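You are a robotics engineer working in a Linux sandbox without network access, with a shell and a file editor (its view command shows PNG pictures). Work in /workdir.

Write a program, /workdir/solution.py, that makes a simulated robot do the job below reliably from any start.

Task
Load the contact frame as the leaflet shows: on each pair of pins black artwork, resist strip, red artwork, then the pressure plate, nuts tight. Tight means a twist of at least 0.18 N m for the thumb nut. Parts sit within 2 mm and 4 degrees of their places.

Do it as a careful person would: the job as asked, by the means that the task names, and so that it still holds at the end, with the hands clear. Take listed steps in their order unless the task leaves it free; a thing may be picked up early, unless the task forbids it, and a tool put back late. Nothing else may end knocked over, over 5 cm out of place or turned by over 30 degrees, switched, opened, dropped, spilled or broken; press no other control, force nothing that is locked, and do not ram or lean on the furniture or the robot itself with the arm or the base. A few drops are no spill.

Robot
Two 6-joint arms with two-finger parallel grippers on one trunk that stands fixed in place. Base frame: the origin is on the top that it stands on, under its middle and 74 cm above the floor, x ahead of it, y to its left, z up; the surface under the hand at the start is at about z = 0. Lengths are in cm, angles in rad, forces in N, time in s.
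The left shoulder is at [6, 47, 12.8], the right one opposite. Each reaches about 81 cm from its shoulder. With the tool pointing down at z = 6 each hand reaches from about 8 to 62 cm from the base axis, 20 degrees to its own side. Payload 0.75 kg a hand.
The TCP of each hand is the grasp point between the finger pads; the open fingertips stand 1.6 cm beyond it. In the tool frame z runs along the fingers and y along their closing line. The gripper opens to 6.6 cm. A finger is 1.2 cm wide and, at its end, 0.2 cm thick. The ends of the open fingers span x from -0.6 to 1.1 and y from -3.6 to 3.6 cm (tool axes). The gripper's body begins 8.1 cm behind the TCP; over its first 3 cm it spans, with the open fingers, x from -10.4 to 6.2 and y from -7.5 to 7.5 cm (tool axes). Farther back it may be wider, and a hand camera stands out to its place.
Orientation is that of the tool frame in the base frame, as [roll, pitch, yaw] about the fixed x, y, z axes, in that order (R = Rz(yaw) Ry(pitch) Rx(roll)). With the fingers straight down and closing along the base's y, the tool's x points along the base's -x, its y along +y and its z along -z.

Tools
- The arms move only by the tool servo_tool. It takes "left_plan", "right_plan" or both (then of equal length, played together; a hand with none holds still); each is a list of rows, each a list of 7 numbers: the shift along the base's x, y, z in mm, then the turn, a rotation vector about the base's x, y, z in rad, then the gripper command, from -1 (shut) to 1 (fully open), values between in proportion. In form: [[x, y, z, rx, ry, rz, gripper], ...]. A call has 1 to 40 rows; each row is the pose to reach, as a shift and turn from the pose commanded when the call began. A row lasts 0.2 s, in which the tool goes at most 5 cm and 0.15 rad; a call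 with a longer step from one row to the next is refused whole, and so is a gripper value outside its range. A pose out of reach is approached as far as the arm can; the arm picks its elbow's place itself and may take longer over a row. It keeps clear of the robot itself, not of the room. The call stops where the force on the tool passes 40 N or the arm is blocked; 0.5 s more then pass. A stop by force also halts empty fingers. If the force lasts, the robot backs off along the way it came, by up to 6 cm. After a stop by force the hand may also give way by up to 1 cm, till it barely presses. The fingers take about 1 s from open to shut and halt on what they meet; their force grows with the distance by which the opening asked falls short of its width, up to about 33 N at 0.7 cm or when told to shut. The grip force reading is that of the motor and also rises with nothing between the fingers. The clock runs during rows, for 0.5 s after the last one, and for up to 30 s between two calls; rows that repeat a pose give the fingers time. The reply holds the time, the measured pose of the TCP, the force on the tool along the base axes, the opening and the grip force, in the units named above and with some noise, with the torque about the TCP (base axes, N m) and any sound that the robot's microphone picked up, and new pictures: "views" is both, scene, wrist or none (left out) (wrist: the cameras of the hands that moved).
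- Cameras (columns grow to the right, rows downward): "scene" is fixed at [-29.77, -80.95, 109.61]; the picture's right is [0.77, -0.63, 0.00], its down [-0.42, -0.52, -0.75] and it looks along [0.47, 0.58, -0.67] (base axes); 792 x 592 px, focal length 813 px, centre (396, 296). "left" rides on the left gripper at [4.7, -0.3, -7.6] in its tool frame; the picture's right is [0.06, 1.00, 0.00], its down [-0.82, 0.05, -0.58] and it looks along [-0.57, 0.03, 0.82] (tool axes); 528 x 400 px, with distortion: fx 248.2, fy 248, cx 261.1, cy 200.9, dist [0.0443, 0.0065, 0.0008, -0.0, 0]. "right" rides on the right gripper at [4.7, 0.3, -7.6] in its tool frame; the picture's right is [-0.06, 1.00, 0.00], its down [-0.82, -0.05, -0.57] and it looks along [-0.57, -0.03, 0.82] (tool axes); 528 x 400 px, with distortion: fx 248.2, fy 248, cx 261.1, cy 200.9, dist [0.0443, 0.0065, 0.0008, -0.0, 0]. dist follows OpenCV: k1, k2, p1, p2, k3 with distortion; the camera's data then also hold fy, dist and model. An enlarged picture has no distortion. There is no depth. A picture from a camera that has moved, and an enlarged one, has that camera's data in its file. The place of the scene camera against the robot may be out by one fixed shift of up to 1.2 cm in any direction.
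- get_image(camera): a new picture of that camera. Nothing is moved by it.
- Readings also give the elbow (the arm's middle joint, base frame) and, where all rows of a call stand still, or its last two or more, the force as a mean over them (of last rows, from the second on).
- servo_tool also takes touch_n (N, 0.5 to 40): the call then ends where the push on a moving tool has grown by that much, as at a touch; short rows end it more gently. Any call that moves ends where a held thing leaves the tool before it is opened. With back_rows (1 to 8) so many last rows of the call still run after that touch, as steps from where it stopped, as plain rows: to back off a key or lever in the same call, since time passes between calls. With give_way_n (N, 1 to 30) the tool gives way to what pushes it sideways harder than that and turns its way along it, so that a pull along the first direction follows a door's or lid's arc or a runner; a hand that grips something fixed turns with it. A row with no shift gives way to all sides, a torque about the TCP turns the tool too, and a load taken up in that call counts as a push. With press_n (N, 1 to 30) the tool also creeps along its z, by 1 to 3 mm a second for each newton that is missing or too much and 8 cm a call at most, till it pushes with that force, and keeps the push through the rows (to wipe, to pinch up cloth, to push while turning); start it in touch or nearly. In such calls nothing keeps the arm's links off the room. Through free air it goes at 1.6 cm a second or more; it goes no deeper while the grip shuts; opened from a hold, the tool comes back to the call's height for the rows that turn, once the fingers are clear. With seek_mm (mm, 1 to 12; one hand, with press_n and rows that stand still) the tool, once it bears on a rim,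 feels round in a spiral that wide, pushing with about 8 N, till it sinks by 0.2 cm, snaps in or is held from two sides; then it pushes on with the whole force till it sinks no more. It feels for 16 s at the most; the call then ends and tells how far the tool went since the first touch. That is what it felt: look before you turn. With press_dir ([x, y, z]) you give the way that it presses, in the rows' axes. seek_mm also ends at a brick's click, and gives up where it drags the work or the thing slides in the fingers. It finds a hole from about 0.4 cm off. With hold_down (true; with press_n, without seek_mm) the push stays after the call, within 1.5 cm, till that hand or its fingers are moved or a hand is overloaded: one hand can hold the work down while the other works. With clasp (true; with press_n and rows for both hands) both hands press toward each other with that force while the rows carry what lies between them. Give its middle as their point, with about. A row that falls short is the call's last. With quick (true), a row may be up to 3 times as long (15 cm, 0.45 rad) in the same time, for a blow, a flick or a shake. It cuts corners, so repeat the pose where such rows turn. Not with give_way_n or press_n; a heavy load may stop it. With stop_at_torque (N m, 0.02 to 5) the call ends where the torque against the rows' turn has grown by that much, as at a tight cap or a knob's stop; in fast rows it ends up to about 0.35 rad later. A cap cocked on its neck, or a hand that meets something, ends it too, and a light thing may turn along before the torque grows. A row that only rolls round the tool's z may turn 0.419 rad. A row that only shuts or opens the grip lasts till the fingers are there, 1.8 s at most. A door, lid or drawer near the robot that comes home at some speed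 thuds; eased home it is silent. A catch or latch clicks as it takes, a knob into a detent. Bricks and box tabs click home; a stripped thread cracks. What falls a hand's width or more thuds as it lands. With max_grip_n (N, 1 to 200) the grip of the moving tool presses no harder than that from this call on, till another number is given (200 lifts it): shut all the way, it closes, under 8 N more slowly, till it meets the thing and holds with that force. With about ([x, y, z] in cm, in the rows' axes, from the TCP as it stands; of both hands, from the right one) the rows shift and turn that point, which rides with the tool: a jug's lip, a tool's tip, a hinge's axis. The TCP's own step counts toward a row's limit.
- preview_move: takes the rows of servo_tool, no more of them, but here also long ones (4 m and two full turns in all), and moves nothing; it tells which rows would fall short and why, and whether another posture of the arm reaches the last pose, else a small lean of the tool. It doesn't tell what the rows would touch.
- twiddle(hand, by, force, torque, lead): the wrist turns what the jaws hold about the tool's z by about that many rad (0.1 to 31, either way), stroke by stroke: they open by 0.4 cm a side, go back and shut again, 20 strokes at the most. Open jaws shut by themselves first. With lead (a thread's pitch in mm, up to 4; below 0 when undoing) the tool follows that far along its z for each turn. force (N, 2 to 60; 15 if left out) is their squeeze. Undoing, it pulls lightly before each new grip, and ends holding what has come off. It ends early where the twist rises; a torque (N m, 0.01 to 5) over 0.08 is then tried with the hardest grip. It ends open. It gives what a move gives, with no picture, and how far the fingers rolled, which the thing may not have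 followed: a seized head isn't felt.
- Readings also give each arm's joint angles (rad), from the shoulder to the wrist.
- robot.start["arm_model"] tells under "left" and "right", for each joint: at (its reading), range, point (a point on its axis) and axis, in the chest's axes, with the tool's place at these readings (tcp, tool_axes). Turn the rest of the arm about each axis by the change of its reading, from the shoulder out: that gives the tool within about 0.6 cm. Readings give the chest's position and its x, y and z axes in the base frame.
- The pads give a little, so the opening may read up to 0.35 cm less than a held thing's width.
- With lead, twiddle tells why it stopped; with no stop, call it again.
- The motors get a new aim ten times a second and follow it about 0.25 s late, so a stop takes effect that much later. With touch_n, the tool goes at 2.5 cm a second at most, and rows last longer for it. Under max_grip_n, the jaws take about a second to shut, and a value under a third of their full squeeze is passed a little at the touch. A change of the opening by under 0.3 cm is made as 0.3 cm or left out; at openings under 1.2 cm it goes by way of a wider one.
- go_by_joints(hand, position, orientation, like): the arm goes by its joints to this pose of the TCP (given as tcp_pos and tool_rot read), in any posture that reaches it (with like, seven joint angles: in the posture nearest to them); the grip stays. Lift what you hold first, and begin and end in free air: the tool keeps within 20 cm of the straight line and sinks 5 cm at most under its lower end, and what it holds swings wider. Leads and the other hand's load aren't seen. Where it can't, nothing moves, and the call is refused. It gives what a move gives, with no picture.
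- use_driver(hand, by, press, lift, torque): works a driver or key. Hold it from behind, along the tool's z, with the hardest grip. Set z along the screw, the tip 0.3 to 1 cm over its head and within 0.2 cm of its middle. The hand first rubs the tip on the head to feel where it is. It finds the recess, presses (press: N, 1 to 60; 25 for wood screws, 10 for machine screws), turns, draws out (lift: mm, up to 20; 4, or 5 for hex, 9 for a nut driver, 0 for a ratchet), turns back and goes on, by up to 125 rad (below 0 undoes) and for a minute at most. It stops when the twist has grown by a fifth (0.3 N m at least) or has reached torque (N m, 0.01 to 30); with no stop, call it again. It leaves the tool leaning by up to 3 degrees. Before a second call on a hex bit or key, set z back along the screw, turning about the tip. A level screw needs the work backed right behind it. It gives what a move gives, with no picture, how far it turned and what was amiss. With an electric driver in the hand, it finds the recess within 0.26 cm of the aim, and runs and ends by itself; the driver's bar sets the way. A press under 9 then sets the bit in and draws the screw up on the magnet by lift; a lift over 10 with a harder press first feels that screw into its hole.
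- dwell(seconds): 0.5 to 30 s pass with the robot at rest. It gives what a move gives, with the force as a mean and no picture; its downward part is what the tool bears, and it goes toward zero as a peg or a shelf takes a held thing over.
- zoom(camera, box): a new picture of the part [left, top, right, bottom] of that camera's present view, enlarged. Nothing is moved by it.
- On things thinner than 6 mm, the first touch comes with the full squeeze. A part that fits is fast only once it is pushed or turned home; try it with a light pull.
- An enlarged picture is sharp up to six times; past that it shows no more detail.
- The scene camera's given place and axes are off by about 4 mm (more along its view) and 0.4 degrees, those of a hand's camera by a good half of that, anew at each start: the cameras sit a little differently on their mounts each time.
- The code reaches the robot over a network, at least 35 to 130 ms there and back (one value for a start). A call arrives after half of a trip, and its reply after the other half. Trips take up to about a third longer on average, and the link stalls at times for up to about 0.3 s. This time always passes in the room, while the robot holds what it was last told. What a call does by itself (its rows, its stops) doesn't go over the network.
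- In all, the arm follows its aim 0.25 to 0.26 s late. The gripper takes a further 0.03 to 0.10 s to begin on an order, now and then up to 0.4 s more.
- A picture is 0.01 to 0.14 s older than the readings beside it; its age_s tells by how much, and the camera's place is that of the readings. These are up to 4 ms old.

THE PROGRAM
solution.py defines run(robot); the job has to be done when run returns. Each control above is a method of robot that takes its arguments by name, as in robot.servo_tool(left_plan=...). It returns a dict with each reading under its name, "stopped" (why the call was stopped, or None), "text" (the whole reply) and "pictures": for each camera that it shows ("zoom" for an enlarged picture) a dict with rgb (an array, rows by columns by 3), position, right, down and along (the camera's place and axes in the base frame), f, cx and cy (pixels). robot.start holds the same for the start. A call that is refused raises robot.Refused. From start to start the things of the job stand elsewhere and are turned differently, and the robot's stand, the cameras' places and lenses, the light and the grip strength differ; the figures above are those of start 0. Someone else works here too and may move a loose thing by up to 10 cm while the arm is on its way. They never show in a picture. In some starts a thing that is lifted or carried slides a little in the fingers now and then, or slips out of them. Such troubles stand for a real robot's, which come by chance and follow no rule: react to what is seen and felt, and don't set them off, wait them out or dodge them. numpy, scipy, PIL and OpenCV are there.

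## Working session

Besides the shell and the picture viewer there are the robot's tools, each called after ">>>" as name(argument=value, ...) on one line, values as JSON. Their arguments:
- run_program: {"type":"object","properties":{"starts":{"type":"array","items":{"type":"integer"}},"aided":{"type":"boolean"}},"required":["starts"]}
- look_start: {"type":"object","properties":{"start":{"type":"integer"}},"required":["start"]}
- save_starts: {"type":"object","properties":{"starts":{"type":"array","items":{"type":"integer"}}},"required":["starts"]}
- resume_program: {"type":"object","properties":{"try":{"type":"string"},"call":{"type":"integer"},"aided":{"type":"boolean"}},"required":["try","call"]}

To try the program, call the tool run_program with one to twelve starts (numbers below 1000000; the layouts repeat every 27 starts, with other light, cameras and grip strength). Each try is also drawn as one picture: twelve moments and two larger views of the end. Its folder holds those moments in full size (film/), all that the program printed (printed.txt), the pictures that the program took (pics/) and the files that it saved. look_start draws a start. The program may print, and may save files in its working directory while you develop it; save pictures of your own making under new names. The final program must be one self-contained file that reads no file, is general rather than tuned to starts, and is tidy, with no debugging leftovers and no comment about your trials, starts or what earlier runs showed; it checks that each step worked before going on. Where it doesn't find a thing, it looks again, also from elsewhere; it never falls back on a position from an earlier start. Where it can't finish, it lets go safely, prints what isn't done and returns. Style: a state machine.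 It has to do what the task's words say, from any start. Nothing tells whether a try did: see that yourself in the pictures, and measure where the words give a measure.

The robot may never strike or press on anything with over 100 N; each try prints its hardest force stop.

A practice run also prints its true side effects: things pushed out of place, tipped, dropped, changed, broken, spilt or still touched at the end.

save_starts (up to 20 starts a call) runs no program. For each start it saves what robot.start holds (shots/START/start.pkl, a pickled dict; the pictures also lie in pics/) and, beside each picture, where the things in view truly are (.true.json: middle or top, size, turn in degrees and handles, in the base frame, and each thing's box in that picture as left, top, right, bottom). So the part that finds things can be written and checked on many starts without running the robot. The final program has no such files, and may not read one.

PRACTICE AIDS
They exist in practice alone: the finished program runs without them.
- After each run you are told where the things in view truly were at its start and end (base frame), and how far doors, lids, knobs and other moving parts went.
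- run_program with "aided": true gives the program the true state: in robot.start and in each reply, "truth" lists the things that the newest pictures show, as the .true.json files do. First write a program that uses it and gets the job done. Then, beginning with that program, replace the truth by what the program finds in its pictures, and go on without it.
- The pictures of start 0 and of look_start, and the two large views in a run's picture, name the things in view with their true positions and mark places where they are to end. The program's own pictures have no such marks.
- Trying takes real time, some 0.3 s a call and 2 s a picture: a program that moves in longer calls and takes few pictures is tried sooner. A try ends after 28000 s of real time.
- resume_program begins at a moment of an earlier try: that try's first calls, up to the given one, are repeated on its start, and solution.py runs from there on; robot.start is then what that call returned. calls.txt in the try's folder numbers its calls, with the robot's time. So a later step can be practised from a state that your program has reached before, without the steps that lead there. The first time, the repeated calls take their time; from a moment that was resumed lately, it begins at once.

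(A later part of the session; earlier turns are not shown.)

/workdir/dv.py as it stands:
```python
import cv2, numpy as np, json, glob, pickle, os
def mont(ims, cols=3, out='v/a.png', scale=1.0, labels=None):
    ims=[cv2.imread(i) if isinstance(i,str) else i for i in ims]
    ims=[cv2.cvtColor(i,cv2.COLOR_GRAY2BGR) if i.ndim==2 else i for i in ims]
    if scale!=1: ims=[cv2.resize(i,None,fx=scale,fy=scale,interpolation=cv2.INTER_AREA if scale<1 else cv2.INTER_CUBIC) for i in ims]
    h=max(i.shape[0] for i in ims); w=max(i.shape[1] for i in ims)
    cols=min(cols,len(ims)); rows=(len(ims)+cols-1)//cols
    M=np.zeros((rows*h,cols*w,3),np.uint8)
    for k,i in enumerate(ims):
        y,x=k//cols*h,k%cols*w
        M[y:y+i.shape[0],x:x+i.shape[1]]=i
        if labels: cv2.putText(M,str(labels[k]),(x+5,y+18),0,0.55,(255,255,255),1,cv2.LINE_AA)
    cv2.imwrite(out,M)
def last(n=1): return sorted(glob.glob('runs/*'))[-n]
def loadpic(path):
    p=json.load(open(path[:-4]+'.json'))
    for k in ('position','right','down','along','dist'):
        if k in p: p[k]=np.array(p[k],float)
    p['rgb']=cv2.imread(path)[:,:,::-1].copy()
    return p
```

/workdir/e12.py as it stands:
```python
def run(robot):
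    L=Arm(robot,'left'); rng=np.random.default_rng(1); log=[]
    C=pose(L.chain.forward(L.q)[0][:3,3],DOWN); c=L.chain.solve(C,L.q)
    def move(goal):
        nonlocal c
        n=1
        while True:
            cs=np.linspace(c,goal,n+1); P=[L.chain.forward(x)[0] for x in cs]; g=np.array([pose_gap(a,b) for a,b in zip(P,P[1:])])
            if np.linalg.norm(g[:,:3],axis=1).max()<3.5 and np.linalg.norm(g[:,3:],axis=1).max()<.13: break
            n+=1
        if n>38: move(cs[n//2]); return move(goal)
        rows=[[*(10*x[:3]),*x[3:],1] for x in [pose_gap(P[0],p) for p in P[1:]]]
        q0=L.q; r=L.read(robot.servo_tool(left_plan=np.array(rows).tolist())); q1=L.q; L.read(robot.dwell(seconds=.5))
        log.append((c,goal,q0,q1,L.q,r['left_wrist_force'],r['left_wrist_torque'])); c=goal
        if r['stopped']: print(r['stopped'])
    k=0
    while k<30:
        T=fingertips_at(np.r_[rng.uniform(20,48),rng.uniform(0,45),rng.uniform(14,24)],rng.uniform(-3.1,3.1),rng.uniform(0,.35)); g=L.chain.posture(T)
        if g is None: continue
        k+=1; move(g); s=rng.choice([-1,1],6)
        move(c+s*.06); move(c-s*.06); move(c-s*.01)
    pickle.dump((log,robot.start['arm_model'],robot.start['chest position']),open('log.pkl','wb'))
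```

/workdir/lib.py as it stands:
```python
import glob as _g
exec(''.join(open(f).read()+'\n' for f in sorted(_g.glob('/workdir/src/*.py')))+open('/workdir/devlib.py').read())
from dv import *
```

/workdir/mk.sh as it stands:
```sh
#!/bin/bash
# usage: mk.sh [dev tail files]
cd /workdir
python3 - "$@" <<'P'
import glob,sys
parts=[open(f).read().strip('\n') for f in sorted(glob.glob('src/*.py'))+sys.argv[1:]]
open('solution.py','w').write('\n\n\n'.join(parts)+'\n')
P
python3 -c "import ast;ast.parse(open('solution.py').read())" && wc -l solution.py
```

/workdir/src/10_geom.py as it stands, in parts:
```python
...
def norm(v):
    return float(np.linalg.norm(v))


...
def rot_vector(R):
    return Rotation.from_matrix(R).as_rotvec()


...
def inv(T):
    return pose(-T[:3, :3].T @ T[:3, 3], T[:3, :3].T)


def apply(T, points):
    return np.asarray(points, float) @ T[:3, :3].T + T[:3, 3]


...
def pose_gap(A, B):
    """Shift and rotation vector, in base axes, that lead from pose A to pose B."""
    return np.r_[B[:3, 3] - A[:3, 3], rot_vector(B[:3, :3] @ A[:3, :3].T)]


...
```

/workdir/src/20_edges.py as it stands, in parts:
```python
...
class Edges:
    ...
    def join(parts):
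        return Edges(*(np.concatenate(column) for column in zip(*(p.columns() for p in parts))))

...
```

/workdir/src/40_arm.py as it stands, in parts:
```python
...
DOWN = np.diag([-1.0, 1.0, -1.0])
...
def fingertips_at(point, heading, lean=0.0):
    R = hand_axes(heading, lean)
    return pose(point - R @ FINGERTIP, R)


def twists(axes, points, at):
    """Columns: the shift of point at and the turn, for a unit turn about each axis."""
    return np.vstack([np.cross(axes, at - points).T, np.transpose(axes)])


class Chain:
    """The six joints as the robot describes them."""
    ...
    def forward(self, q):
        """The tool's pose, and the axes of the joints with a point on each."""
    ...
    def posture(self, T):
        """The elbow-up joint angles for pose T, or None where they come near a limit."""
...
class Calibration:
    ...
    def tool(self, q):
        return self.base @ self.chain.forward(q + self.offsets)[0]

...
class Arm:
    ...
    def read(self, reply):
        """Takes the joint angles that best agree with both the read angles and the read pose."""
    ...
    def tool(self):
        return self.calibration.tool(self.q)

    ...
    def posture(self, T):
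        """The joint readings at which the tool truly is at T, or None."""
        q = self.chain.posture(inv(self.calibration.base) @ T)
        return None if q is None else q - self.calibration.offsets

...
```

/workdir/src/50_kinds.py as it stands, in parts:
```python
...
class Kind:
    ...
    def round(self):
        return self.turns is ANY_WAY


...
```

>>> run_program(starts=[18,3])

```text
start 18: the program ran to its end; ended at 321 s after 242 calls; force stops 0; side effects: none; picture: runs/028_start18/film.png
truly, at the start (base frame, cm): register pin middle [15.9, 38.4, 2.1], turned 98.0 degrees; register pin middle [16.5, 34.4, 2.1], turned 98.0 degrees; register pin middle [17.0, 30.5, 2.1], turned 98.0 degrees; register pin middle [17.6, 26.5, 2.1], turned 98.0 degrees; bottom artwork middle [32.5, 45.4, 1.6], turned -11.0 degrees; resist strip middle [48.2, 42.4, 1.5], turned -11.0 degrees; top artwork middle [40.3, 43.9, 1.6], turned -11.0 degrees; bottom artwork middle [34.4, -3.1, 1.6], turned -3.0 degrees; resist strip middle [26.5, -2.6, 1.5], turned -3.0 degrees; top artwork middle [42.4, -3.5, 1.6], turned -3.0 degrees; pressure plate middle [45.9, 19.4, 1.7], turned -86.0 degrees; thumb nut middle [10.2, 11.0, 0.8], turned -78.0 degrees; thumb nut middle [16.2, 8.3, 0.8], turned -15.0 degrees; leaflet middle [59.9, -51.0, 13.3], turned -90.0 degrees; spacer sleeve middle [42.5, -33.0, 1.6], turned 90.0 degrees; spacer sleeve middle [36.5, -33.0, 1.6], turned 90.0 degrees
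truly, at the end (base frame, cm): register pin middle [15.9, 38.4, 2.1], turned 98.0 degrees; register pin middle [16.5, 34.4, 2.1], turned 98.0 degrees; register pin middle [17.0, 30.5, 2.1], turned 98.0 degrees; register pin middle [17.6, 26.5, 2.1], turned 98.0 degrees; bottom artwork middle [32.5, 45.4, 1.6], turned -11.0 degrees; resist strip middle [48.2, 42.4, 1.5], turned -11.0 degrees; top artwork middle [40.3, 43.9, 1.6], turned -11.0 degrees; bottom artwork middle [34.4, -3.1, 1.6], turned -3.0 degrees; resist strip middle [26.5, -2.6, 1.5], turned -3.0 degrees; top artwork middle [42.4, -3.5, 1.6], turned -3.0 degrees; pressure plate middle [45.9, 19.4, 1.7], turned -86.0 degrees; thumb nut middle [10.2, 11.0, 0.8], turned -78.0 degrees; thumb nut middle [16.2, 8.3, 0.8], turned -15.0 degrees; artwork rest middle [40.3, 43.9, 0.7], turned -101.0 degrees; leaflet middle [64.8, 24.6, 13.3], turned -90.0 degrees; leaflet middle [59.9, -51.0, 13.3], turned -90.0 degrees

start 3: the program ran to its end; ended at 328 s after 242 calls; force stops 0; side effects: none; picture: runs/028_start3/film.png
truly, at the start (base frame, cm): register pin middle [18.6, 36.6, 2.1], turned 90.0 degrees; register pin middle [18.6, 32.6, 2.1], turned 90.0 degrees; register pin middle [18.5, 28.6, 2.1], turned 90.0 degrees; register pin middle [18.5, 24.6, 2.1], turned 90.0 degrees; bottom artwork middle [32.5, 43.4, 1.6], turned 2.0 degrees; resist strip middle [48.5, 44.1, 1.5], turned 2.0 degrees; top artwork middle [40.5, 43.8, 1.6], turned 2.0 degrees; bottom artwork middle [40.1, -6.0, 1.6], turned 5.0 degrees; resist strip middle [32.1, -6.7, 1.5], turned 5.0 degrees; top artwork middle [48.1, -5.3, 1.6], turned 5.0 degrees; pressure plate middle [46.4, 16.5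, 1.7], turned -85.0 degrees; thumb nut middle [24.7, -15.3, 0.8], turned 8.0 degrees; thumb nut middle [14.9, 16.2, 0.8], turned -157.0 degrees; leaflet middle [59.9, -51.0, 13.3], turned -90.0 degrees; spacer sleeve middle [42.5, -33.0, 1.6], turned 90.0 degrees; spacer sleeve middle [36.5, -33.0, 1.6], turned 90.0 degrees
truly, at the end (base frame, cm): register pin middle [18.6, 36.6, 2.1], turned 90.0 degrees; register pin middle [18.6, 32.6, 2.1], turned 90.0 degrees; register pin middle [18.5, 28.6, 2.1], turned 90.0 degrees; register pin middle [18.5, 24.6, 2.1], turned 90.0 degrees; bottom artwork middle [32.5, 43.4, 1.6], turned 2.0 degrees; resist strip middle [48.5, 44.1, 1.5], turned 2.0 degrees; top artwork middle [40.5, 43.8, 1.6], turned 2.0 degrees; bottom artwork middle [40.1, -6.0, 1.6], turned 5.0 degrees; resist strip middle [32.1, -6.7, 1.5], turned 5.0 degrees; top artwork middle [48.1, -5.3, 1.6], turned 5.0 degrees; pressure plate middle [46.4, 16.5, 1.7], turned -85.0 degrees; thumb nut middle [24.7, -15.3, 0.8], turned 8.0 degrees; thumb nut middle [14.9, 16.2, 0.8], turned -157.0 degrees; artwork rest middle [40.5, 43.8, 0.7], turned -88.0 degrees; leaflet middle [59.9, -51.0, 13.3], turned -90.0 degrees; spacer sleeve middle [42.5, -33.0, 1.6], turned 90.0 degrees
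```

```bash
cd /workdir && cat > sag.py <<'E'
from lib import *
import sys
for s in sys.argv[1:]:
    log,model,chest=pickle.load(open(f'runs/{s}/log.pkl','rb')); ch=Chain({'arm_model':model,'chest position':chest},'left')
    c0,c,q0,q1,q=[np.array([l[k] for l in log]) for k in range(5)]
    gap=(c-q)*1e3; d=np.sign(c-c0); kind=np.arange(len(c))%4
    print(s,'creep in dwell',np.abs(q-q1).mean(0)*1e3)
    feats=[]
    for x in q:
        T,ax,pt=ch.forward(x); g=lambda p:np.cross(ax,p-pt)[:,2]
        feats.append([g(T[:3,3]-T[:3,2]*10),g(pt[2]),g(apply(T,(5,0,-10)))-g(apply(T,(0,0,-10)))])
    feats=np.array(feats)
    for k in range(6):
        use=(kind<3)&(np.abs(c-c0)[:,k]>.05); m=feats[use,:,k]; dd=d[use,k]
        for name,A in (('c,w',np.c_[np.ones(use.sum()),dd]),('m,w',np.c_[m[:,0]/40,dd]),('c,m,w',np.c_[np.ones(use.sum()),m[:,0]/40,dd]),('c,m,cam,w,wm',np.c_[np.ones(use.sum()),m[:,0]/40,m[:,2]/5,dd,dd*m[:,0]/40])):
            x=np.linalg.lstsq(A,gap[use,k],rcond=None)[0]; r=gap[use,k]-A@x
            print(k,name,x.round(1),'rms',[round(r[kind[use]==j].std(),1) for j in range(3)])
        u=kind==3; print('   small step moved',np.abs(q-q0)[u,k].mean()*1e3,np.abs(q-q0)[u,k].std()*1e3)
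E
python3 sag.py 028_start18 028_start3
```

```text
028_start18 creep in dwell [1.18 1.62 2.17 1.63 1.67 1.23]
0 c,w [-0.9  2.6] rms [np.float64(0.0), np.float64(3.1), np.float64(4.0)]
0 m,w [0.  2.7] rms [np.float64(0.0), np.float64(3.1), np.float64(4.0)]
0 c,m,w [-0.9  0.   2.6] rms [np.float64(0.0), np.float64(3.1), np.float64(4.0)]
0 c,m,cam,w,wm [-0.9  0.   0.   2.6  0. ] rms [np.float64(0.0), np.float64(3.1), np.float64(4.0)]
   small step moved 53.96839371483052 7.7398120734297535
1 c,w [-16.8  14.2] rms [np.float64(5.2), np.float64(8.1), np.float64(10.9)]
1 m,w [18.  15.6] rms [np.float64(4.0), np.float64(6.0), np.float64(8.5)]
1 c,m,w [18.8 36.5 17. ] rms [np.float64(2.6), np.float64(4.7), np.float64(7.7)]
1 c,m,cam,w,wm [ 22.5  41.7   4.5   4.1 -12.9] rms [np.float64(3.6), np.float64(4.2), np.float64(6.3)]
   small step moved 28.078758237561566 7.059450522276703
2 c,w [11.6  3.8] rms [np.float64(0.3), np.float64(9.1), np.float64(12.6)]
2 m,w [-15.8   4. ] rms [np.float64(0.4), np.float64(9.1), np.float64(12.5)]
2 c,m,w [ -2.5 -19.2   4. ] rms [np.float64(0.4), np.float64(9.1), np.float64(12.5)]
2 c,m,cam,w,wm [81.1 93.6 -8.4 -3.5 -8.5] rms [np.float64(6.8), np.float64(7.5), np.float64(12.3)]
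   small step moved 49.278149282400896 9.837520483391085
3 c,w [-0.2  3.6] rms [np.float64(0.0), np.float64(6.0), np.float64(6.7)]
3 m,w [165.4   0.5] rms [np.float64(0.0), np.float64(3.1), np.float64(3.2)]
3 c,m,w [  0.7 168.5   0.5] rms [np.float64(0.0), np.float64(3.1), np.float64(3.3)]
3 c,m,cam,w,wm [ 1.  34.8  7.4  1.6 -5.8] rms [np.float64(0.0), np.float64(2.0), np.float64(2.0)]
   small step moved 53.76745068088651 8.651380544397824
4 c,w [-17.2   3.2] rms [np.float64(1.3), np.float64(7.4), np.float64(8.0)]
4 m,w [31.2  5.6] rms [np.float64(1.4), np.float64(6.5), np.float64(8.2)]
4 c,m,w [-18.7 163.3   2.1] rms [np.float64(1.2), np.float64(4.9), np.float64(5.5)]
4 c,m,cam,w,wm [-18.4  85.6   5.2   2.2   1.4] rms [np.float64(2.8), np.float64(4.3), np.float64(5.1)]
   small step moved 51.37187301017997 8.912244823863524
5 c,w [0.1 1.9] rms [np.float64(2.7), np.float64(5.9), np.float64(7.9)]
5 m,w [19241.5     1.9] rms [np.float64(2.4), np.float64(5.9), np.float64(7.9)]
5 c,m,w [   -1.7 65910.8     1.8] rms [np.float64(2.0), np.float64(5.8), np.float64(7.9)]
5 c,m,cam,w,wm [   -1.7 62227.6    24.2     1.4 20286.9] rms [np.float64(2.1), np.float64(5.5), np.float64(7.9)]
   small step moved 53.29494940372525 8.791348835883023
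028_start3 creep in dwell [1.17 1.52 2.6  1.55 1.76 1.41]
0 c,w [-1.4  2.6] rms [np.float64(0.0), np.float64(3.3), np.float64(3.5)]
0 m,w [0.  2.7] rms [np.float64(0.0), np.float64(3.3), np.float64(3.5)]
0 c,m,w [-1.4  0.   2.6] rms [np.float64(0.0), np.float64(3.3), np.float64(3.5)]
0 c,m,cam,w,wm [-1.4  0.   0.   2.6  0. ] rms [np.float64(0.0), np.float64(3.3), np.float64(3.5)]
   small step moved 52.41775498213974 8.955281145064525
1 c,w [-14.8  17.3] rms [np.float64(0.0), np.float64(7.5), np.float64(10.2)]
1 m,w [15.7 18.5] rms [np.float64(0.0), np.float64(6.1), np.float64(8.4)]
1 c,m,w [14.5 29.9 19.5] rms [np.float64(0.0), np.float64(5.4), np.float64(8.0)]
1 c,m,cam,w,wm [ 19.4  36.6   6.2   3.8 -15.7] rms [np.float64(0.0), np.float64(5.0), np.float64(5.4)]
   small step moved 23.941157404655215 7.898955138659498
2 c,w [2.  6.7] rms [np.float64(10.7), np.float64(8.4), np.float64(10.6)]
2 m,w [-2.9  6.8] rms [np.float64(10.7), np.float64(8.4), np.float64(10.6)]
2 c,m,w [-67.1 -94.3   7.5] rms [np.float64(10.1), np.float64(8.0), np.float64(9.7)]
2 c,m,cam,w,wm [ 9.2  9.  -7.7 28.8 30.6] rms [np.float64(5.1), np.float64(7.5), np.float64(9.0)]
   small step moved 46.19579434424613 10.091394232737432
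3 c,w [-0.7  3.9] rms [np.float64(0.0), np.float64(6.6), np.float64(8.3)]
3 m,w [181.    0.6] rms [np.float64(0.0), np.float64(4.2), np.float64(4.9)]
3 c,m,w [  0.2 182.1   0.6] rms [np.float64(0.0), np.float64(4.2), np.float64(4.9)]
3 c,m,cam,w,wm [ 0.6  6.1  9.7  2.  -6.7] rms [np.float64(0.0), np.float64(3.0), np.float64(3.1)]
   small step moved 54.15710266959656 9.10351904026728
4 c,w [-9.9  5.3] rms [np.float64(11.5), np.float64(7.9), np.float64(10.1)]
4 m,w [87.1  6.3] rms [np.float64(9.9), np.float64(6.6), np.float64(8.7)]
4 c,m,w [-11.4 168.9   4.2] rms [np.float64(11.6), np.float64(6.8), np.float64(7.0)]
4 c,m,cam,w,wm [-10.8  37.6   8.1   4.7 -33.8] rms [np.float64(4.5), np.float64(6.6), np.float64(6.4)]
   small step moved 52.73695163431791 9.422211408721255
5 c,w [-1.8  1.9] rms [np.float64(1.7), np.float64(4.5), np.float64(5.9)]
5 m,w [-42483.2      2.4] rms [np.float64(2.2), np.float64(4.6), np.float64(5.8)]
5 c,m,w [    -2.  -84468.2      2. ] rms [np.float64(1.9), np.float64(4.4), np.float64(5.9)]
5 c,m,cam,w,wm [       -3.9 -13060134.5     -1666.6         1.8   -230164.7] rms [np.float64(2.3), np.float64(4.1), np.float64(5.8)]
   small step moved 53.12467839829997 9.84359912078045
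```

```bash
cd /workdir && cat > sag.py <<'E'
from lib import *
import sys
log,model,chest=pickle.load(open(f'runs/028_start18/log.pkl','rb')); ch=Chain({'arm_model':model,'chest position':chest},'left')
for l in log[:44]:
    c0,c,q0,q1,q=l[:5]; T=ch.forward(q)[0]
    print(' '.join('%5d'%x for x in (c-c0)*1e3),'|',' '.join('%4d'%x for x in (c-q)*1e3),'|',' '.join('%3d'%x for x in (q-q1)*1e3),'| r %2.0f q6 %.1f'%(norm(T[:2,3]-(6,47)),q[5]),(pose_gap(T,ch.forward(c)[0])*[10,10,10,1e3,1e3,1e3]).round(0))
E
python3 sag.py
```

```text
   -3  -171   496    26  -432  2771 |   -1  -20   11    2  -21    3 |   0   0   1   0  -1   1 | r 28 q6 2.9 [  0.  -0.   3.  -7. -30.   6.]
   60   -60   -60    60   -60   -60 |   -1  -20    0    9  -26   -9 |   2  -1  -3   0   0   0 | r 30 q6 2.8 [  3.  -2.   8. -16. -46.  -5.]
  -60    60    60   -60    60    60 |   -4    4    7    0  -19    3 |   0   3   0  -1   6   1 | r 28 q6 2.9 [ 2.  1. -3. -0. -7.  8.]
   -9    10     9   -10    10     9 |    0    2    8    0  -19    1 |   0   1   0  -1   2   0 | r 28 q6 2.9 [ 2.  0. -3. -0. -9.  2.]
  348   396  -572   -79   222 -2192 |    0   -2    4    2  -12   -5 |   1   0  -1   0   0   0 | r 39 q6 0.7 [ 1. -1. -0. -7. -9. -5.]
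  348   396  -572   -79   222 -2192 |    3   -7    7   -8  -14    3 |   1   1  -1  -1   0  -1 | r 49 q6 -1.5 [  1.  -1.   2.  -5. -17.  -1.]
   59   -60    60   -60   -60    60 |    9  -42   19  -12  -18   13 |   1  -5   7  -2  -8   6 | r 49 q6 -1.4 [ -3.   0.  16. -26. -38.   2.]
  -60    60   -60    60    60   -60 |    2   -4    3   -4  -10    5 |  -1   1  -2   2   2  -1 | r 49 q6 -1.5 [  1.  -1.   1.  -5. -12.   2.]
  -10    10   -10    10    10   -10 |    1   -5    4   -4  -11    2 |  -1   0   0   3   1   0 | r 49 q6 -1.5 [  1.  -1.   1.  -5. -12.   0.]
  160  -747   825   -29  -299  -964 |    7  -32   21   -7  -24    5 |   0  -2   4   0  -1   0 | r 33 q6 -2.5 [ -3.   2.   4. -26. -26.  -5.]
  -60    60    60   -60    60   -60 |    5   -5   22   -9  -22   11 |  -2   3   1   0   1   0 | r 31 q6 -2.5 [ -0.   1.  -5.   0. -12.  -0.]
   60   -60   -60    60   -60    60 |   10  -31   14   -6  -30   13 |   0   0  -2   1  -1   0 | r 33 q6 -2.5 [ -2.  -1.   7. -38. -32.  -1.]
   10   -10   -10    10   -10     9 |    9  -31   14   -6  -26   13 |   0  -1  -1   1  -1   0 | r 33 q6 -2.5 [ -2.  -0.   6. -34. -28.   0.]
 -568   745  -668   403   255  3619 |   -5   -5    4    9   -9    0 |   0   0   0   3  -2   0 | r 48 q6 1.2 [  1.   0.   2. -13.  -6.   9.]
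  -60    60    60    60   -60   -60 |   -3    6   -3    8   -7   -6 |  -1   0   3   3  -3   0 | r 48 q6 1.1 [  2.  -1.  -2. -10.  -3.   0.]
   60   -60   -60   -60    60    60 |    1  -37    0    3   -8    0 |   1   0  -2  -2   1   0 | r 48 q6 1.2 [ -0.  -1.  17. -21. -39.   1.]
   10   -10   -10   -10    10    10 |    1  -42    4    2  -11   -3 |   0   0  -1  -1   1   0 | r 48 q6 1.2 [ -1.  -1.  19. -23. -45.  -2.]
  155  -351   576    59  -274   197 |    1  -36   16   10  -19   -1 |   0  -2   6   1  -2   0 | r 39 q6 1.4 [ -2.  -1.  10. -29. -28.   5.]
  -60    60    60   -60   -60    60 |   -6    3    9    9  -16   -6 |  -1   4   0  -1   0   4 | r 38 q6 1.5 [  1.   0.  -4. -10.   0.   7.]
   60   -60   -60    60    60   -60 |   -2  -21   -5   10   -9   -9 |   1  -2   0   1   0  -1 | r 39 q6 1.4 [  2.  -2.  10. -30. -27.  -1.]
   10   -10   -10    10    10   -10 |    0  -22   -8    9   -4  -13 |   0   0  -1   0   1   0 | r 39 q6 1.4 [  1.  -3.  11. -29. -27.  -9.]
  290   -51  -144  -590   232 -2699 |    5  -29    1  -14   -8    1 |   0   0  -1   0   0  -1 | r 37 q6 -1.3 [ -0.   1.  11. -19. -35.  -7.]
  -59    59    60    60    60   -60 |    1    2    5   -8   -8    2 |  -4   6   0   4   6  -2 | r 35 q6 -1.4 [ 1.  0. -2.  5. -7. -2.]
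   60   -60   -60   -60   -60    60 |    2  -25   -1   -9  -17    4 |   1  -1   0  -1  -2   2 | r 37 q6 -1.3 [  2.  -1.  10. -28. -37.  -3.]
   10    -9   -10   -10   -10    10 |    0  -27    1   -8  -17    4 |   1  -1   0  -1  -1   2 | r 37 q6 -1.3 [  1.   1.  10. -28. -34.  -1.]
 -216   163   -49   129  -321 -1052 |   -3   -5   10   -5  -30    0 |   0   4  -5   1   0  -1 | r 46 q6 -2.4 [  4.  -0.   0. -12. -23.  -3.]
  -60    60   -60    60    60   -60 |   -1    0    2   -3  -15    5 |  -1   1  -3   1   2  -1 | r 46 q6 -2.4 [  3.  -0.  -0.  -6. -13.   5.]
   60   -60    60   -60   -60    60 |    4  -40   22   -8  -30   10 |   1  -3   5  -5  -4   1 | r 46 q6 -2.4 [ -1.  -0.  12. -25. -44.  -0.]
   10   -10    10   -10   -10     9 |    5  -40   23  -14  -31    9 |   0  -1   1   0   0   0 | r 46 q6 -2.4 [ -1.   1.  12. -21. -47.  -3.]
   88  -552   437   143   241  -292 |    6  -25   18   -2  -18    2 |   0  -2   3   0   2  -1 | r 27 q6 -2.6 [ -3.   1.   2. -16. -21.  -5.]
  -60   -60   -60    60    60   -60 |    0  -26   10   -2  -19    1 |  -1   0  -2   2   2   0 | r 26 q6 -2.7 [ -1.   1.   4. -22. -29.   3.]
   60    60    60   -60   -60    60 |    4   -2   18   -4  -26    7 |   1   0   2  -1  -1   3 | r 27 q6 -2.7 [  1.  -1.  -5.  -4. -10.   2.]
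   10    10    10   -10   -10     9 |    8   -2   18   -7  -22   10 |   1   0   1  -1  -2   1 | r 27 q6 -2.6 [ -0.  -1.  -5.   0. -10.   1.]
  266   832 -1011  -101   -39   -16 |   -1  -15   21   -4  -29    2 |   0   5  -9  -1  -1  -4 | r 54 q6 -2.7 [  2.  -0.   3. -18. -16.   1.]
  -60    59   -59    60   -60   -60 |   -3  -17   24    2  -37   -3 |  -1   3  -6   2  -2  -1 | r 57 q6 -2.7 [  3.  -1.   3. -25. -16.  -3.]
   60   -60    60   -60    60    60 |    3  -49   26   -7  -22    7 |   1  -3   5  -1   0   1 | r 55 q6 -2.7 [ -2.   3.  19. -37. -29.   2.]
   10   -10    10   -10    10     9 |    1  -50   26   -5  -24    1 |   1   0   0  -1   1   1 | r 54 q6 -2.6 [ -2.   3.  20. -39. -30.  -3.]
 -115    60  -149  -141   266   798 |    0  -21   31   -9  -25   16 |   0   1  -2   0   0   0 | r 51 q6 -1.9 [  1.   2.   2.  -9. -20.  12.]
  -59   -60   -60   -60    60   -60 |    3  -58   33   -9  -26   13 |  -1  -1   0   0   0  -2 | r 51 q6 -1.9 [ -3.   5.  20. -35. -43.   5.]
   60    60    60    60   -60    60 |    7  -16   40   -4  -30   16 |   0   0   1   2  -2   0 | r 51 q6 -1.9 [ -2.  -2.  -3.  -4. -11.   2.]
   10    10    10    10   -10    10 |    4   -6   18   -3  -21   10 |   0   0   2   0  -1   0 | r 51 q6 -1.8 [ -0.  -2.  -2.  -7. -10.   1.]
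  -44   -43   166   202  -115  -338 |    2  -48   24   -5  -27    3 |   0   0   0   0   0  -3 | r 51 q6 -2.2 [ -1.   1.  17. -36. -36.  -0.]
   60   -60    59   -59   -60    60 |    5  -52   32   -9  -31   11 |   1  -1   3  -4  -3   1 | r 51 q6 -2.1 [ -2.   2.  17. -37. -38.   2.]
  -60    60   -60    60    60   -60 |    0  -16   25   -4  -25    1 |  -1   3  -4   3   3   0 | r 51 q6 -2.2 [  0.   1.   1. -10. -14.   0.]
```

```bash
cd /workdir && cat > sag.py <<'E'
from lib import *
import sys
from scipy.optimize import least_squares
for s in (18,3):
    log,model,chest=pickle.load(open(f'runs/028_start{s}/log.pkl','rb')); ch=Chain({'arm_model':model,'chest position':chest},'left')
    print('start tilt',rot_vector(DOWN.T@ch.tool[:3,:3])*1e3)
    c0,c,q0,q1,q=[np.array([l[k] for l in log]) for k in range(5)]
    d=np.sign(c-c0); F=[];D=[]
    for x in q:
        T,ax,pt=ch.forward(x); g=lambda p:np.cross(ax,p-pt)[:,2]
        F.append([g(T[:3,3]-T[:3,2]*12)/40,(g(apply(T,(5,0,0)))-g(T[:3,3]))/5])
        Ji=np.linalg.inv(twists(ax,pt,T[:3,3])); D.append(np.c_[Ji[:,:3]/10,Ji[:,3:]@T[:3,:3]/1e3]*1e3)
    F=np.array(F);D=np.array(D); gap=(c-q)*1e3; n=len(q)
    for cam in (0,1):
        per=4+cam; A=np.zeros((n,6,6+6*per)); A[:,:,:6]=-D
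        for k in range(6): A[:,k,6+k*per:6+(k+1)*per]=np.c_[np.ones(n),d[:,k],F[:,0,k],d[:,k]*np.abs(F[:,0,k]),F[:,1,k]][:,:per]
        use=(np.abs(c-c0)>.05); P=np.r_[[1/5]*3,[1/20]*3,list([1/.5,1/30,1/50,1/30,1/20][:per])*6]*3
        x=np.linalg.lstsq(np.vstack([A[use],np.diag(P)]),np.r_[gap[use],P*0],rcond=None)[0]; r=gap-A@x
        print('shift mm',x[:3],'turn mrad',x[3:6]); print(x[6:].reshape(6,per).round(1)); print('rms',[r[use[:,k],k].std().round(1) for k in range(6)])
E
python3 sag.py
```

```text
start tilt [-2.5  8.4  1. ]
shift mm [-0.38 -0.85  5.53] turn mrad [-0.24 -5.85  2.1 ]
[[ 0.9  2.3 -0.   0. ]
 [ 0.5  2.9 17.1 12.4]
 [-0.   4.5 14.6  2.2]
 [ 0.4  2.  74.2 -8. ]
 [ 1.5  2.8 51.2 31.1]
 [ 0.   3.1 -0.  -0. ]]
rms [np.float64(2.4), np.float64(3.5), np.float64(5.5), np.float64(2.2), np.float64(3.1), np.float64(3.6)]
shift mm [-0.31 -0.93  5.41] turn mrad [-0.29 -4.83  2.16]
[[  1.    2.3  -0.   -0.    0. ]
 [  0.5   3.   16.7  12.3   0.4]
 [ -0.    6.9  14.7  -1.1  -1.8]
 [  0.4   2.3  28.1 -10.1   3.3]
 [  1.3   2.8  43.   31.1   1.8]
 [  0.    3.   -0.   -0.    4.4]]
rms [np.float64(2.5), np.float64(3.5), np.float64(5.3), np.float64(2.1), np.float64(3.1), np.float64(3.7)]
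start tilt [ 2.1  4.8 -0.8]
shift mm [-1.56  0.16  3.73] turn mrad [ 4.39 -6.5   0.02]
[[ 0.5  2.9 -0.   0. ]
 [ 0.4  2.9 21.4 15. ]
 [ 0.   9.1  7.3 -2.5]
 [ 0.5  1.  74.4 21.7]
 [ 0.7  4.   7.7  4. ]
 [-0.   2.5 -0.  -0. ]]
rms [np.float64(2.6), np.float64(3.1), np.float64(4.9), np.float64(2.3), np.float64(3.9), np.float64(3.4)]
shift mm [-1.57  0.16  3.72] turn mrad [ 4.36 -6.12  0.03]
[[ 0.5  2.9  0.   0.  -0. ]
 [ 0.4  2.7 21.5 15.1  0.8]
 [ 0.   9.5  7.2 -3.  -0.2]
 [ 0.5  1.2 44.7 20.2  1.9]
 [ 0.7  4.  12.7  3.5  0.2]
 [-0.   2.5 -0.   0.   4.9]]
rms [np.float64(2.6), np.float64(3.1), np.float64(4.8), np.float64(2.2), np.float64(3.9), np.float64(3.5)]
```

```bash
cd /workdir && python3 - <<'E'
s=open('e12.py').read()
i=s.index('    k=0'); j=s.index('    pickle.dump')
s=s[:i]+'''    for h in (-1.,1.2):
        g=L.chain.posture(fingertips_at(np.r_[31,9,16.],h)); move(g)
        for k in range(16): move(g+.04*(-1)**k)
        for k in range(6): move(c+0)
        for k in range(14): move(c+.004)
'''+s[j:]
open('e13.py','w').write(s)
E
./mk.sh devlib.py e13.py
```

```text
985 solution.py
```

>>> run_program(starts=[3])

```text
start 3: the program ran to its end; ended at 158 s after 148 calls; force stops 0; side effects: none; picture: runs/029_start3/film.png
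truly, at the start (base frame, cm): register pin middle [18.6, 36.6, 2.1], turned 90.0 degrees; register pin middle [18.6, 32.6, 2.1], turned 90.0 degrees; register pin middle [18.5, 28.6, 2.1], turned 90.0 degrees; register pin middle [18.5, 24.6, 2.1], turned 90.0 degrees; bottom artwork middle [32.5, 43.4, 1.6], turned 2.0 degrees; resist strip middle [48.5, 44.1, 1.5], turned 2.0 degrees; top artwork middle [40.5, 43.8, 1.6], turned 2.0 degrees; bottom artwork middle [40.1, -6.0, 1.6], turned 5.0 degrees; resist strip middle [32.1, -6.7, 1.5], turned 5.0 degrees; top artwork middle [48.1, -5.3, 1.6], turned 5.0 degrees; pressure plate middle [46.4, 16.5, 1.7], turned -85.0 degrees; thumb nut middle [24.7, -15.3, 0.8], turned 8.0 degrees; thumb nut middle [14.9, 16.2, 0.8], turned -157.0 degrees; leaflet middle [59.9, -51.0, 13.3], turned -90.0 degrees; spacer sleeve middle [42.5, -33.0, 1.6], turned 90.0 degrees; spacer sleeve middle [36.5, -33.0, 1.6], turned 90.0 degrees
truly, at the end (base frame, cm): register pin middle [18.6, 36.6, 2.1], turned 90.0 degrees; register pin middle [18.6, 32.6, 2.1], turned 90.0 degrees; register pin middle [18.5, 28.6, 2.1], turned 90.0 degrees; register pin middle [18.5, 24.6, 2.1], turned 90.0 degrees; bottom artwork middle [32.5, 43.4, 1.6], turned 2.0 degrees; resist strip middle [48.5, 44.1, 1.5], turned 2.0 degrees; top artwork middle [40.5, 43.8, 1.6], turned 2.0 degrees; bottom artwork middle [40.1, -6.0, 1.6], turned 5.0 degrees; resist strip middle [32.1, -6.7, 1.5], turned 5.0 degrees; top artwork middle [48.1, -5.3, 1.6], turned 5.0 degrees; pressure plate middle [46.4, 16.5, 1.7], turned -85.0 degrees; thumb nut middle [24.7, -15.3, 0.8], turned 8.0 degrees; thumb nut middle [14.9, 16.2, 0.8], turned -157.0 degrees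; contact frame base middle [31.0, 19.0, 2.7], turned -90.0 degrees; leaflet middle [59.9, -51.0, 13.3], turned -90.0 degrees; spacer sleeve middle [42.5, -33.0, 1.6], turned 90.0 degrees
```

```bash
cd /workdir && cat > sag2.py <<'E'
from lib import *
log,model,chest=pickle.load(open(last()+'/log.pkl','rb')); ch=Chain({'arm_model':model,'chest position':chest},'left')
for l in log:
    c0,c,q0,q1,q=l[:5]; T=ch.forward(q)[0]
    print('%5d'%((c-c0)[1]*1e3),'|',' '.join('%4d'%round(x) for x in (c-q)*1e3),'|',' '.join('%3d'%round(x) for x in (q-q1)*1e3),'|',' '.join('%3d'%round(x) for x in (pose_gap(T,ch.forward(c)[0])*[10,10,10,1e3,1e3,1e3])))
E
python3 sag2.py
```

```text
  630 |    5   12  -26   -5    5    2 |   1   5  -7   2  -2  -5 |   2  -5   2  -4  -9  -3
   39 |    8    9  -14   -4    4    4 |   1   4   0   0   6   1 |  -1  -4   0   2  -4  -5
  -79 |    1  -29  -25   -7    4    4 |  -1  -2  -1   0  -2  -2 |   2  -1  22 -37 -35   3
   79 |    3   14  -14    2   13    4 |   0   0   2   0   1   0 |  -1  -2  -2  10   8   1
  -79 |    0  -37   -8  -10  -12    2 |  -2  -1  -3   0   0  -2 |   3   0  20 -40 -41   2
   79 |    1    9  -11    1   14    2 |   1   0   5   1   0   0 |  -1  -1  -1   9   7   0
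  -79 |   -3  -30  -19   -9   -6   -1 |  -1  -1  -2   0   0  -1 |   4   0  20 -40 -40   2
   79 |   -2    7   -3    2    2   -1 |   1   4   2   0   5   2 |   1   0  -2   4   5   0
  -79 |   -4  -42   -5   -5   -8   -1 |  -1  -2  -3  -1   0  -2 |   2   2  21 -42 -36   3
   79 |    2   12   -3   -1    5    2 |   1   0   2   1   1   0 |  -1   0  -4  13   6  -1
  -79 |   -2  -36   -7   -7  -13    1 |  -2  -1  -3   0  -2  -3 |   3   0  20 -42 -38   2
   79 |    6    7   -3    1    4    4 |   1   4   0   0   3   2 |  -2  -1  -2   6   5  -2
  -79 |   -2  -31  -15   -7   -1   -3 |  -1  -3   0   0  -5   0 |   2   0  20 -35 -34  -1
   79 |    3   10  -12    0    9   -3 |   1   4   0   0   7   3 |   0  -2  -1   6   4  -6
  -79 |    1  -32  -17   -9   -3    6 |  -2  -1  -5  -1  -2  -3 |   2  -1  21 -38 -38   5
   79 |    6   13   -7   -2   10    0 |   0   0   2   1   0   2 |  -2  -1  -3  15   7  -6
  -79 |   -2  -37   -1   -3  -15    2 |  -1   0  -5  -2   0  -1 |   2   0  18 -41 -33   4
    0 |   -2  -36    0   -3  -13    2 |   0   0  -1   0  -1   0 |   1   1  17 -39 -31   4
    0 |   -1  -35    1   -3  -13    2 |   0  -1   0   0  -1   0 |   1   1  16 -36 -30   3
    0 |   -1  -34    2   -4  -13    2 |   0   0   0   0   0   0 |   1   1  16 -35 -29   3
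    0 |    0  -33    4   -3  -13    2 |   0   0  -2   0   0   0 |   0   1  15 -33 -27   2
    0 |   -1  -32    4   -3  -13    2 |   0  -1   0   0   0   0 |   0   1  14 -32 -26   2
    0 |    0  -31    4   -3  -12    2 |   0  -1   0   0  -1   0 |   0   1  14 -30 -25   2
    4 |    3  -26    5    1   -6    5 |   1  -1   1   0   0   2 |  -2   0  11 -23 -15   1
    4 |    2  -22    3   -6   -2    3 |   0  -1   2   4   0   0 |  -1   1   9 -14 -17   1
    4 |    6  -17    0   -5    2    7 |   0  -1   1   0   0   0 |  -2   0   8 -10 -12   1
    4 |    7  -14    2   -7    1    6 |   1   0   0   1   1   2 |  -2   0   6  -6 -12   0
    4 |    4  -10   -4   -4    4    3 |   3   0   2  -2   0   3 |  -1   0   6  -6  -9   0
    4 |    7   -5   -2   -6    7    5 |   0   0   0   1   0   0 |  -2   0   3   3  -5  -1
    4 |    3   -2    2    0    6    0 |   0   0   0   0   0   0 |  -2   1   0   4   3  -2
    4 |    4    2   -2   -4    8    2 |   2   0   2   0   0   1 |  -2   0   0   8   1  -3
    4 |    3    3    0   -1    9    0 |   0   0   1   0   0   0 |  -2   1  -2  10   6  -3
    4 |    4    2    2   -6    3    2 |   0   1   0   0   1   0 |  -1   0  -2   9   0  -3
    4 |    4    4    1   -3    6    1 |   1   0   1   0   0   0 |  -2   0  -2  10   4  -3
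    4 |    2    3   -3   -6    3   -2 |   0   3   0   5   4   0 |   0   0  -1   6  -3  -5
    4 |    2    2    1   -2    2   -3 |   0   0   0   0   1   0 |  -1   0  -1   5   1  -5
    4 |    2    4    2    1    3    1 |   1   0   1  -1   0   0 |  -2   0  -3   8   6  -1
  -32 |   -8  -27   -1   12   -9   -4 |  -1   0  -1   1   0   0 |   1   0  13 -38 -11   4
   39 |   -2    0    3   15   -2   -4 |   0   1   3   0   0   0 |  -2  -1  -1  -8  13   0
  -79 |   -6  -41   -9    6  -14   -7 |  -1  -1  -2   0   0  -2 |   2   0  22 -55 -33  -1
   79 |    0   -3   11   12   -6   -1 |   1   1   1   0   2   2 |  -3   0  -2  -4  12   0
  -79 |  -10  -39   -6   10  -16  -11 |  -1  -1  -2   0   0  -1 |   3   0  21 -55 -29  -1
   79 |   -3   -8   15   14  -10   -4 |   2   1   3   1   0   2 |  -2   1  -1  -9  12   1
  -79 |   -9  -43   -2    8  -17   -9 |  -1  -1  -1  -2  -2   0 |   3   1  21 -55 -30  -1
   79 |   -6    1    1   16    1   -6 |   2   0   2   0   2   2 |  -1   0  -1  -6  16   2
  -79 |  -11  -41   -2    8  -20   -9 |   0  -1  -2   0  -1   0 |   4   1  20 -55 -31   1
   79 |   -4    1    4   10   -4   -3 |   1   0   2   1   2   0 |   0   0  -2  -4   9   2
  -79 |   -8  -33  -15   11  -11   -7 |   0  -1  -5  -2  -1   0 |   3  -1  20 -54 -25   0
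   79 |   -1    1    8   11   -4   -1 |   0   1   2   2   0   0 |  -2   0  -3  -2  12   2
  -79 |  -11  -36   -9   10  -15   -9 |  -2  -1  -4  -1  -2  -3 |   4   0  20 -54 -28   1
   79 |   -3    1   11   10  -11   -2 |   1   1   2   0   1   1 |  -1   0  -4  -4   9   3
  -79 |   -6  -42    4    7  -15   -4 |   0  -4   0   0  -7  -1 |   1   2  19 -47 -25   1
   79 |   -4   -4   15   11  -11   -2 |   1   0   5   2   0   1 |  -1   1  -2  -6   9   3
  -79 |   -6  -39   -3    9  -18   -4 |  -2  -2  -1   0  -2  -2 |   2  -1  19 -54 -28   1
    0 |   -6  -38   -2    9  -16   -4 |   0  -1   0   0  -2   0 |   1   0  19 -51 -25   2
    0 |   -6  -37   -1   10  -16   -4 |   0   0   0   0   0   1 |   1   0  18 -49 -24   1
    0 |   -5  -36   -1   10  -16   -4 |   0  -1   0   0   0   0 |   1   0  17 -47 -23   0
    0 |   -5  -35    1    9  -16   -4 |   0  -1   0   0   0   0 |   1   0  16 -46 -22   1
    0 |   -5  -34    2   10  -15   -4 |   0   0   0   0  -1   0 |   1   0  16 -44 -20   0
    0 |   -5  -33    2   10  -15   -4 |   0   0   0   0  -1   0 |   0   0  15 -43 -19   0
    4 |   -2  -28    5   13  -11   -2 |   0  -1   1   0   0   0 |  -2   0  11 -35  -9  -1
    4 |   -3  -24    7   14   -7   -4 |   0   0   0   2   0   1 |  -2   1   9 -27  -3  -1
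    4 |   -3  -20   10   12  -12   -4 |   0   0   0   0   2   0 |  -1   0   6 -25  -3  -1
    4 |   -3  -16   11   12   -9   -3 |   0   0   2   0   0   0 |  -2   1   4 -18   1   0
    4 |   -2  -12   10    9   -7   -3 |   0   0   0   1   1   0 |  -2   1   3 -13   2  -2
    4 |   -4   -9    4   13   -3   -6 |   0   0   2   0   0   0 |  -1   0   3 -14   6  -2
    4 |   -5   -5    5   11   -4   -8 |   1   1  -1   0   4   2 |   0   1   1  -9   7  -2
    4 |   -5   -2    9   14  -10   -8 |   1   0   0   0   0   0 |   0   0  -2 -10  10  -3
    4 |   -3    1    6   11   -6   -6 |   0   2   1   0   0   1 |  -1   0  -2  -5   9  -3
    4 |   -4    3    4   14   -2   -7 |   0   0   2   0   0   0 |  -1   0  -3  -4  15  -2
    4 |   -1    0    7    8   -5   -3 |   0   0   2   0   0   0 |  -1   0  -2  -3   8  -2
    4 |   -3    2    3   12   -3   -6 |   0   0   1   0   0   0 |  -1   0  -2  -5  11  -2
    4 |   -4    1    4    7   -5   -8 |   0   1   1   4   1   0 |   0   0  -2  -4   6  -4
    4 |   -3    2    4   11   -2   -7 |   1   0   1   0   0   0 |  -1   0  -2  -3  11  -3
```

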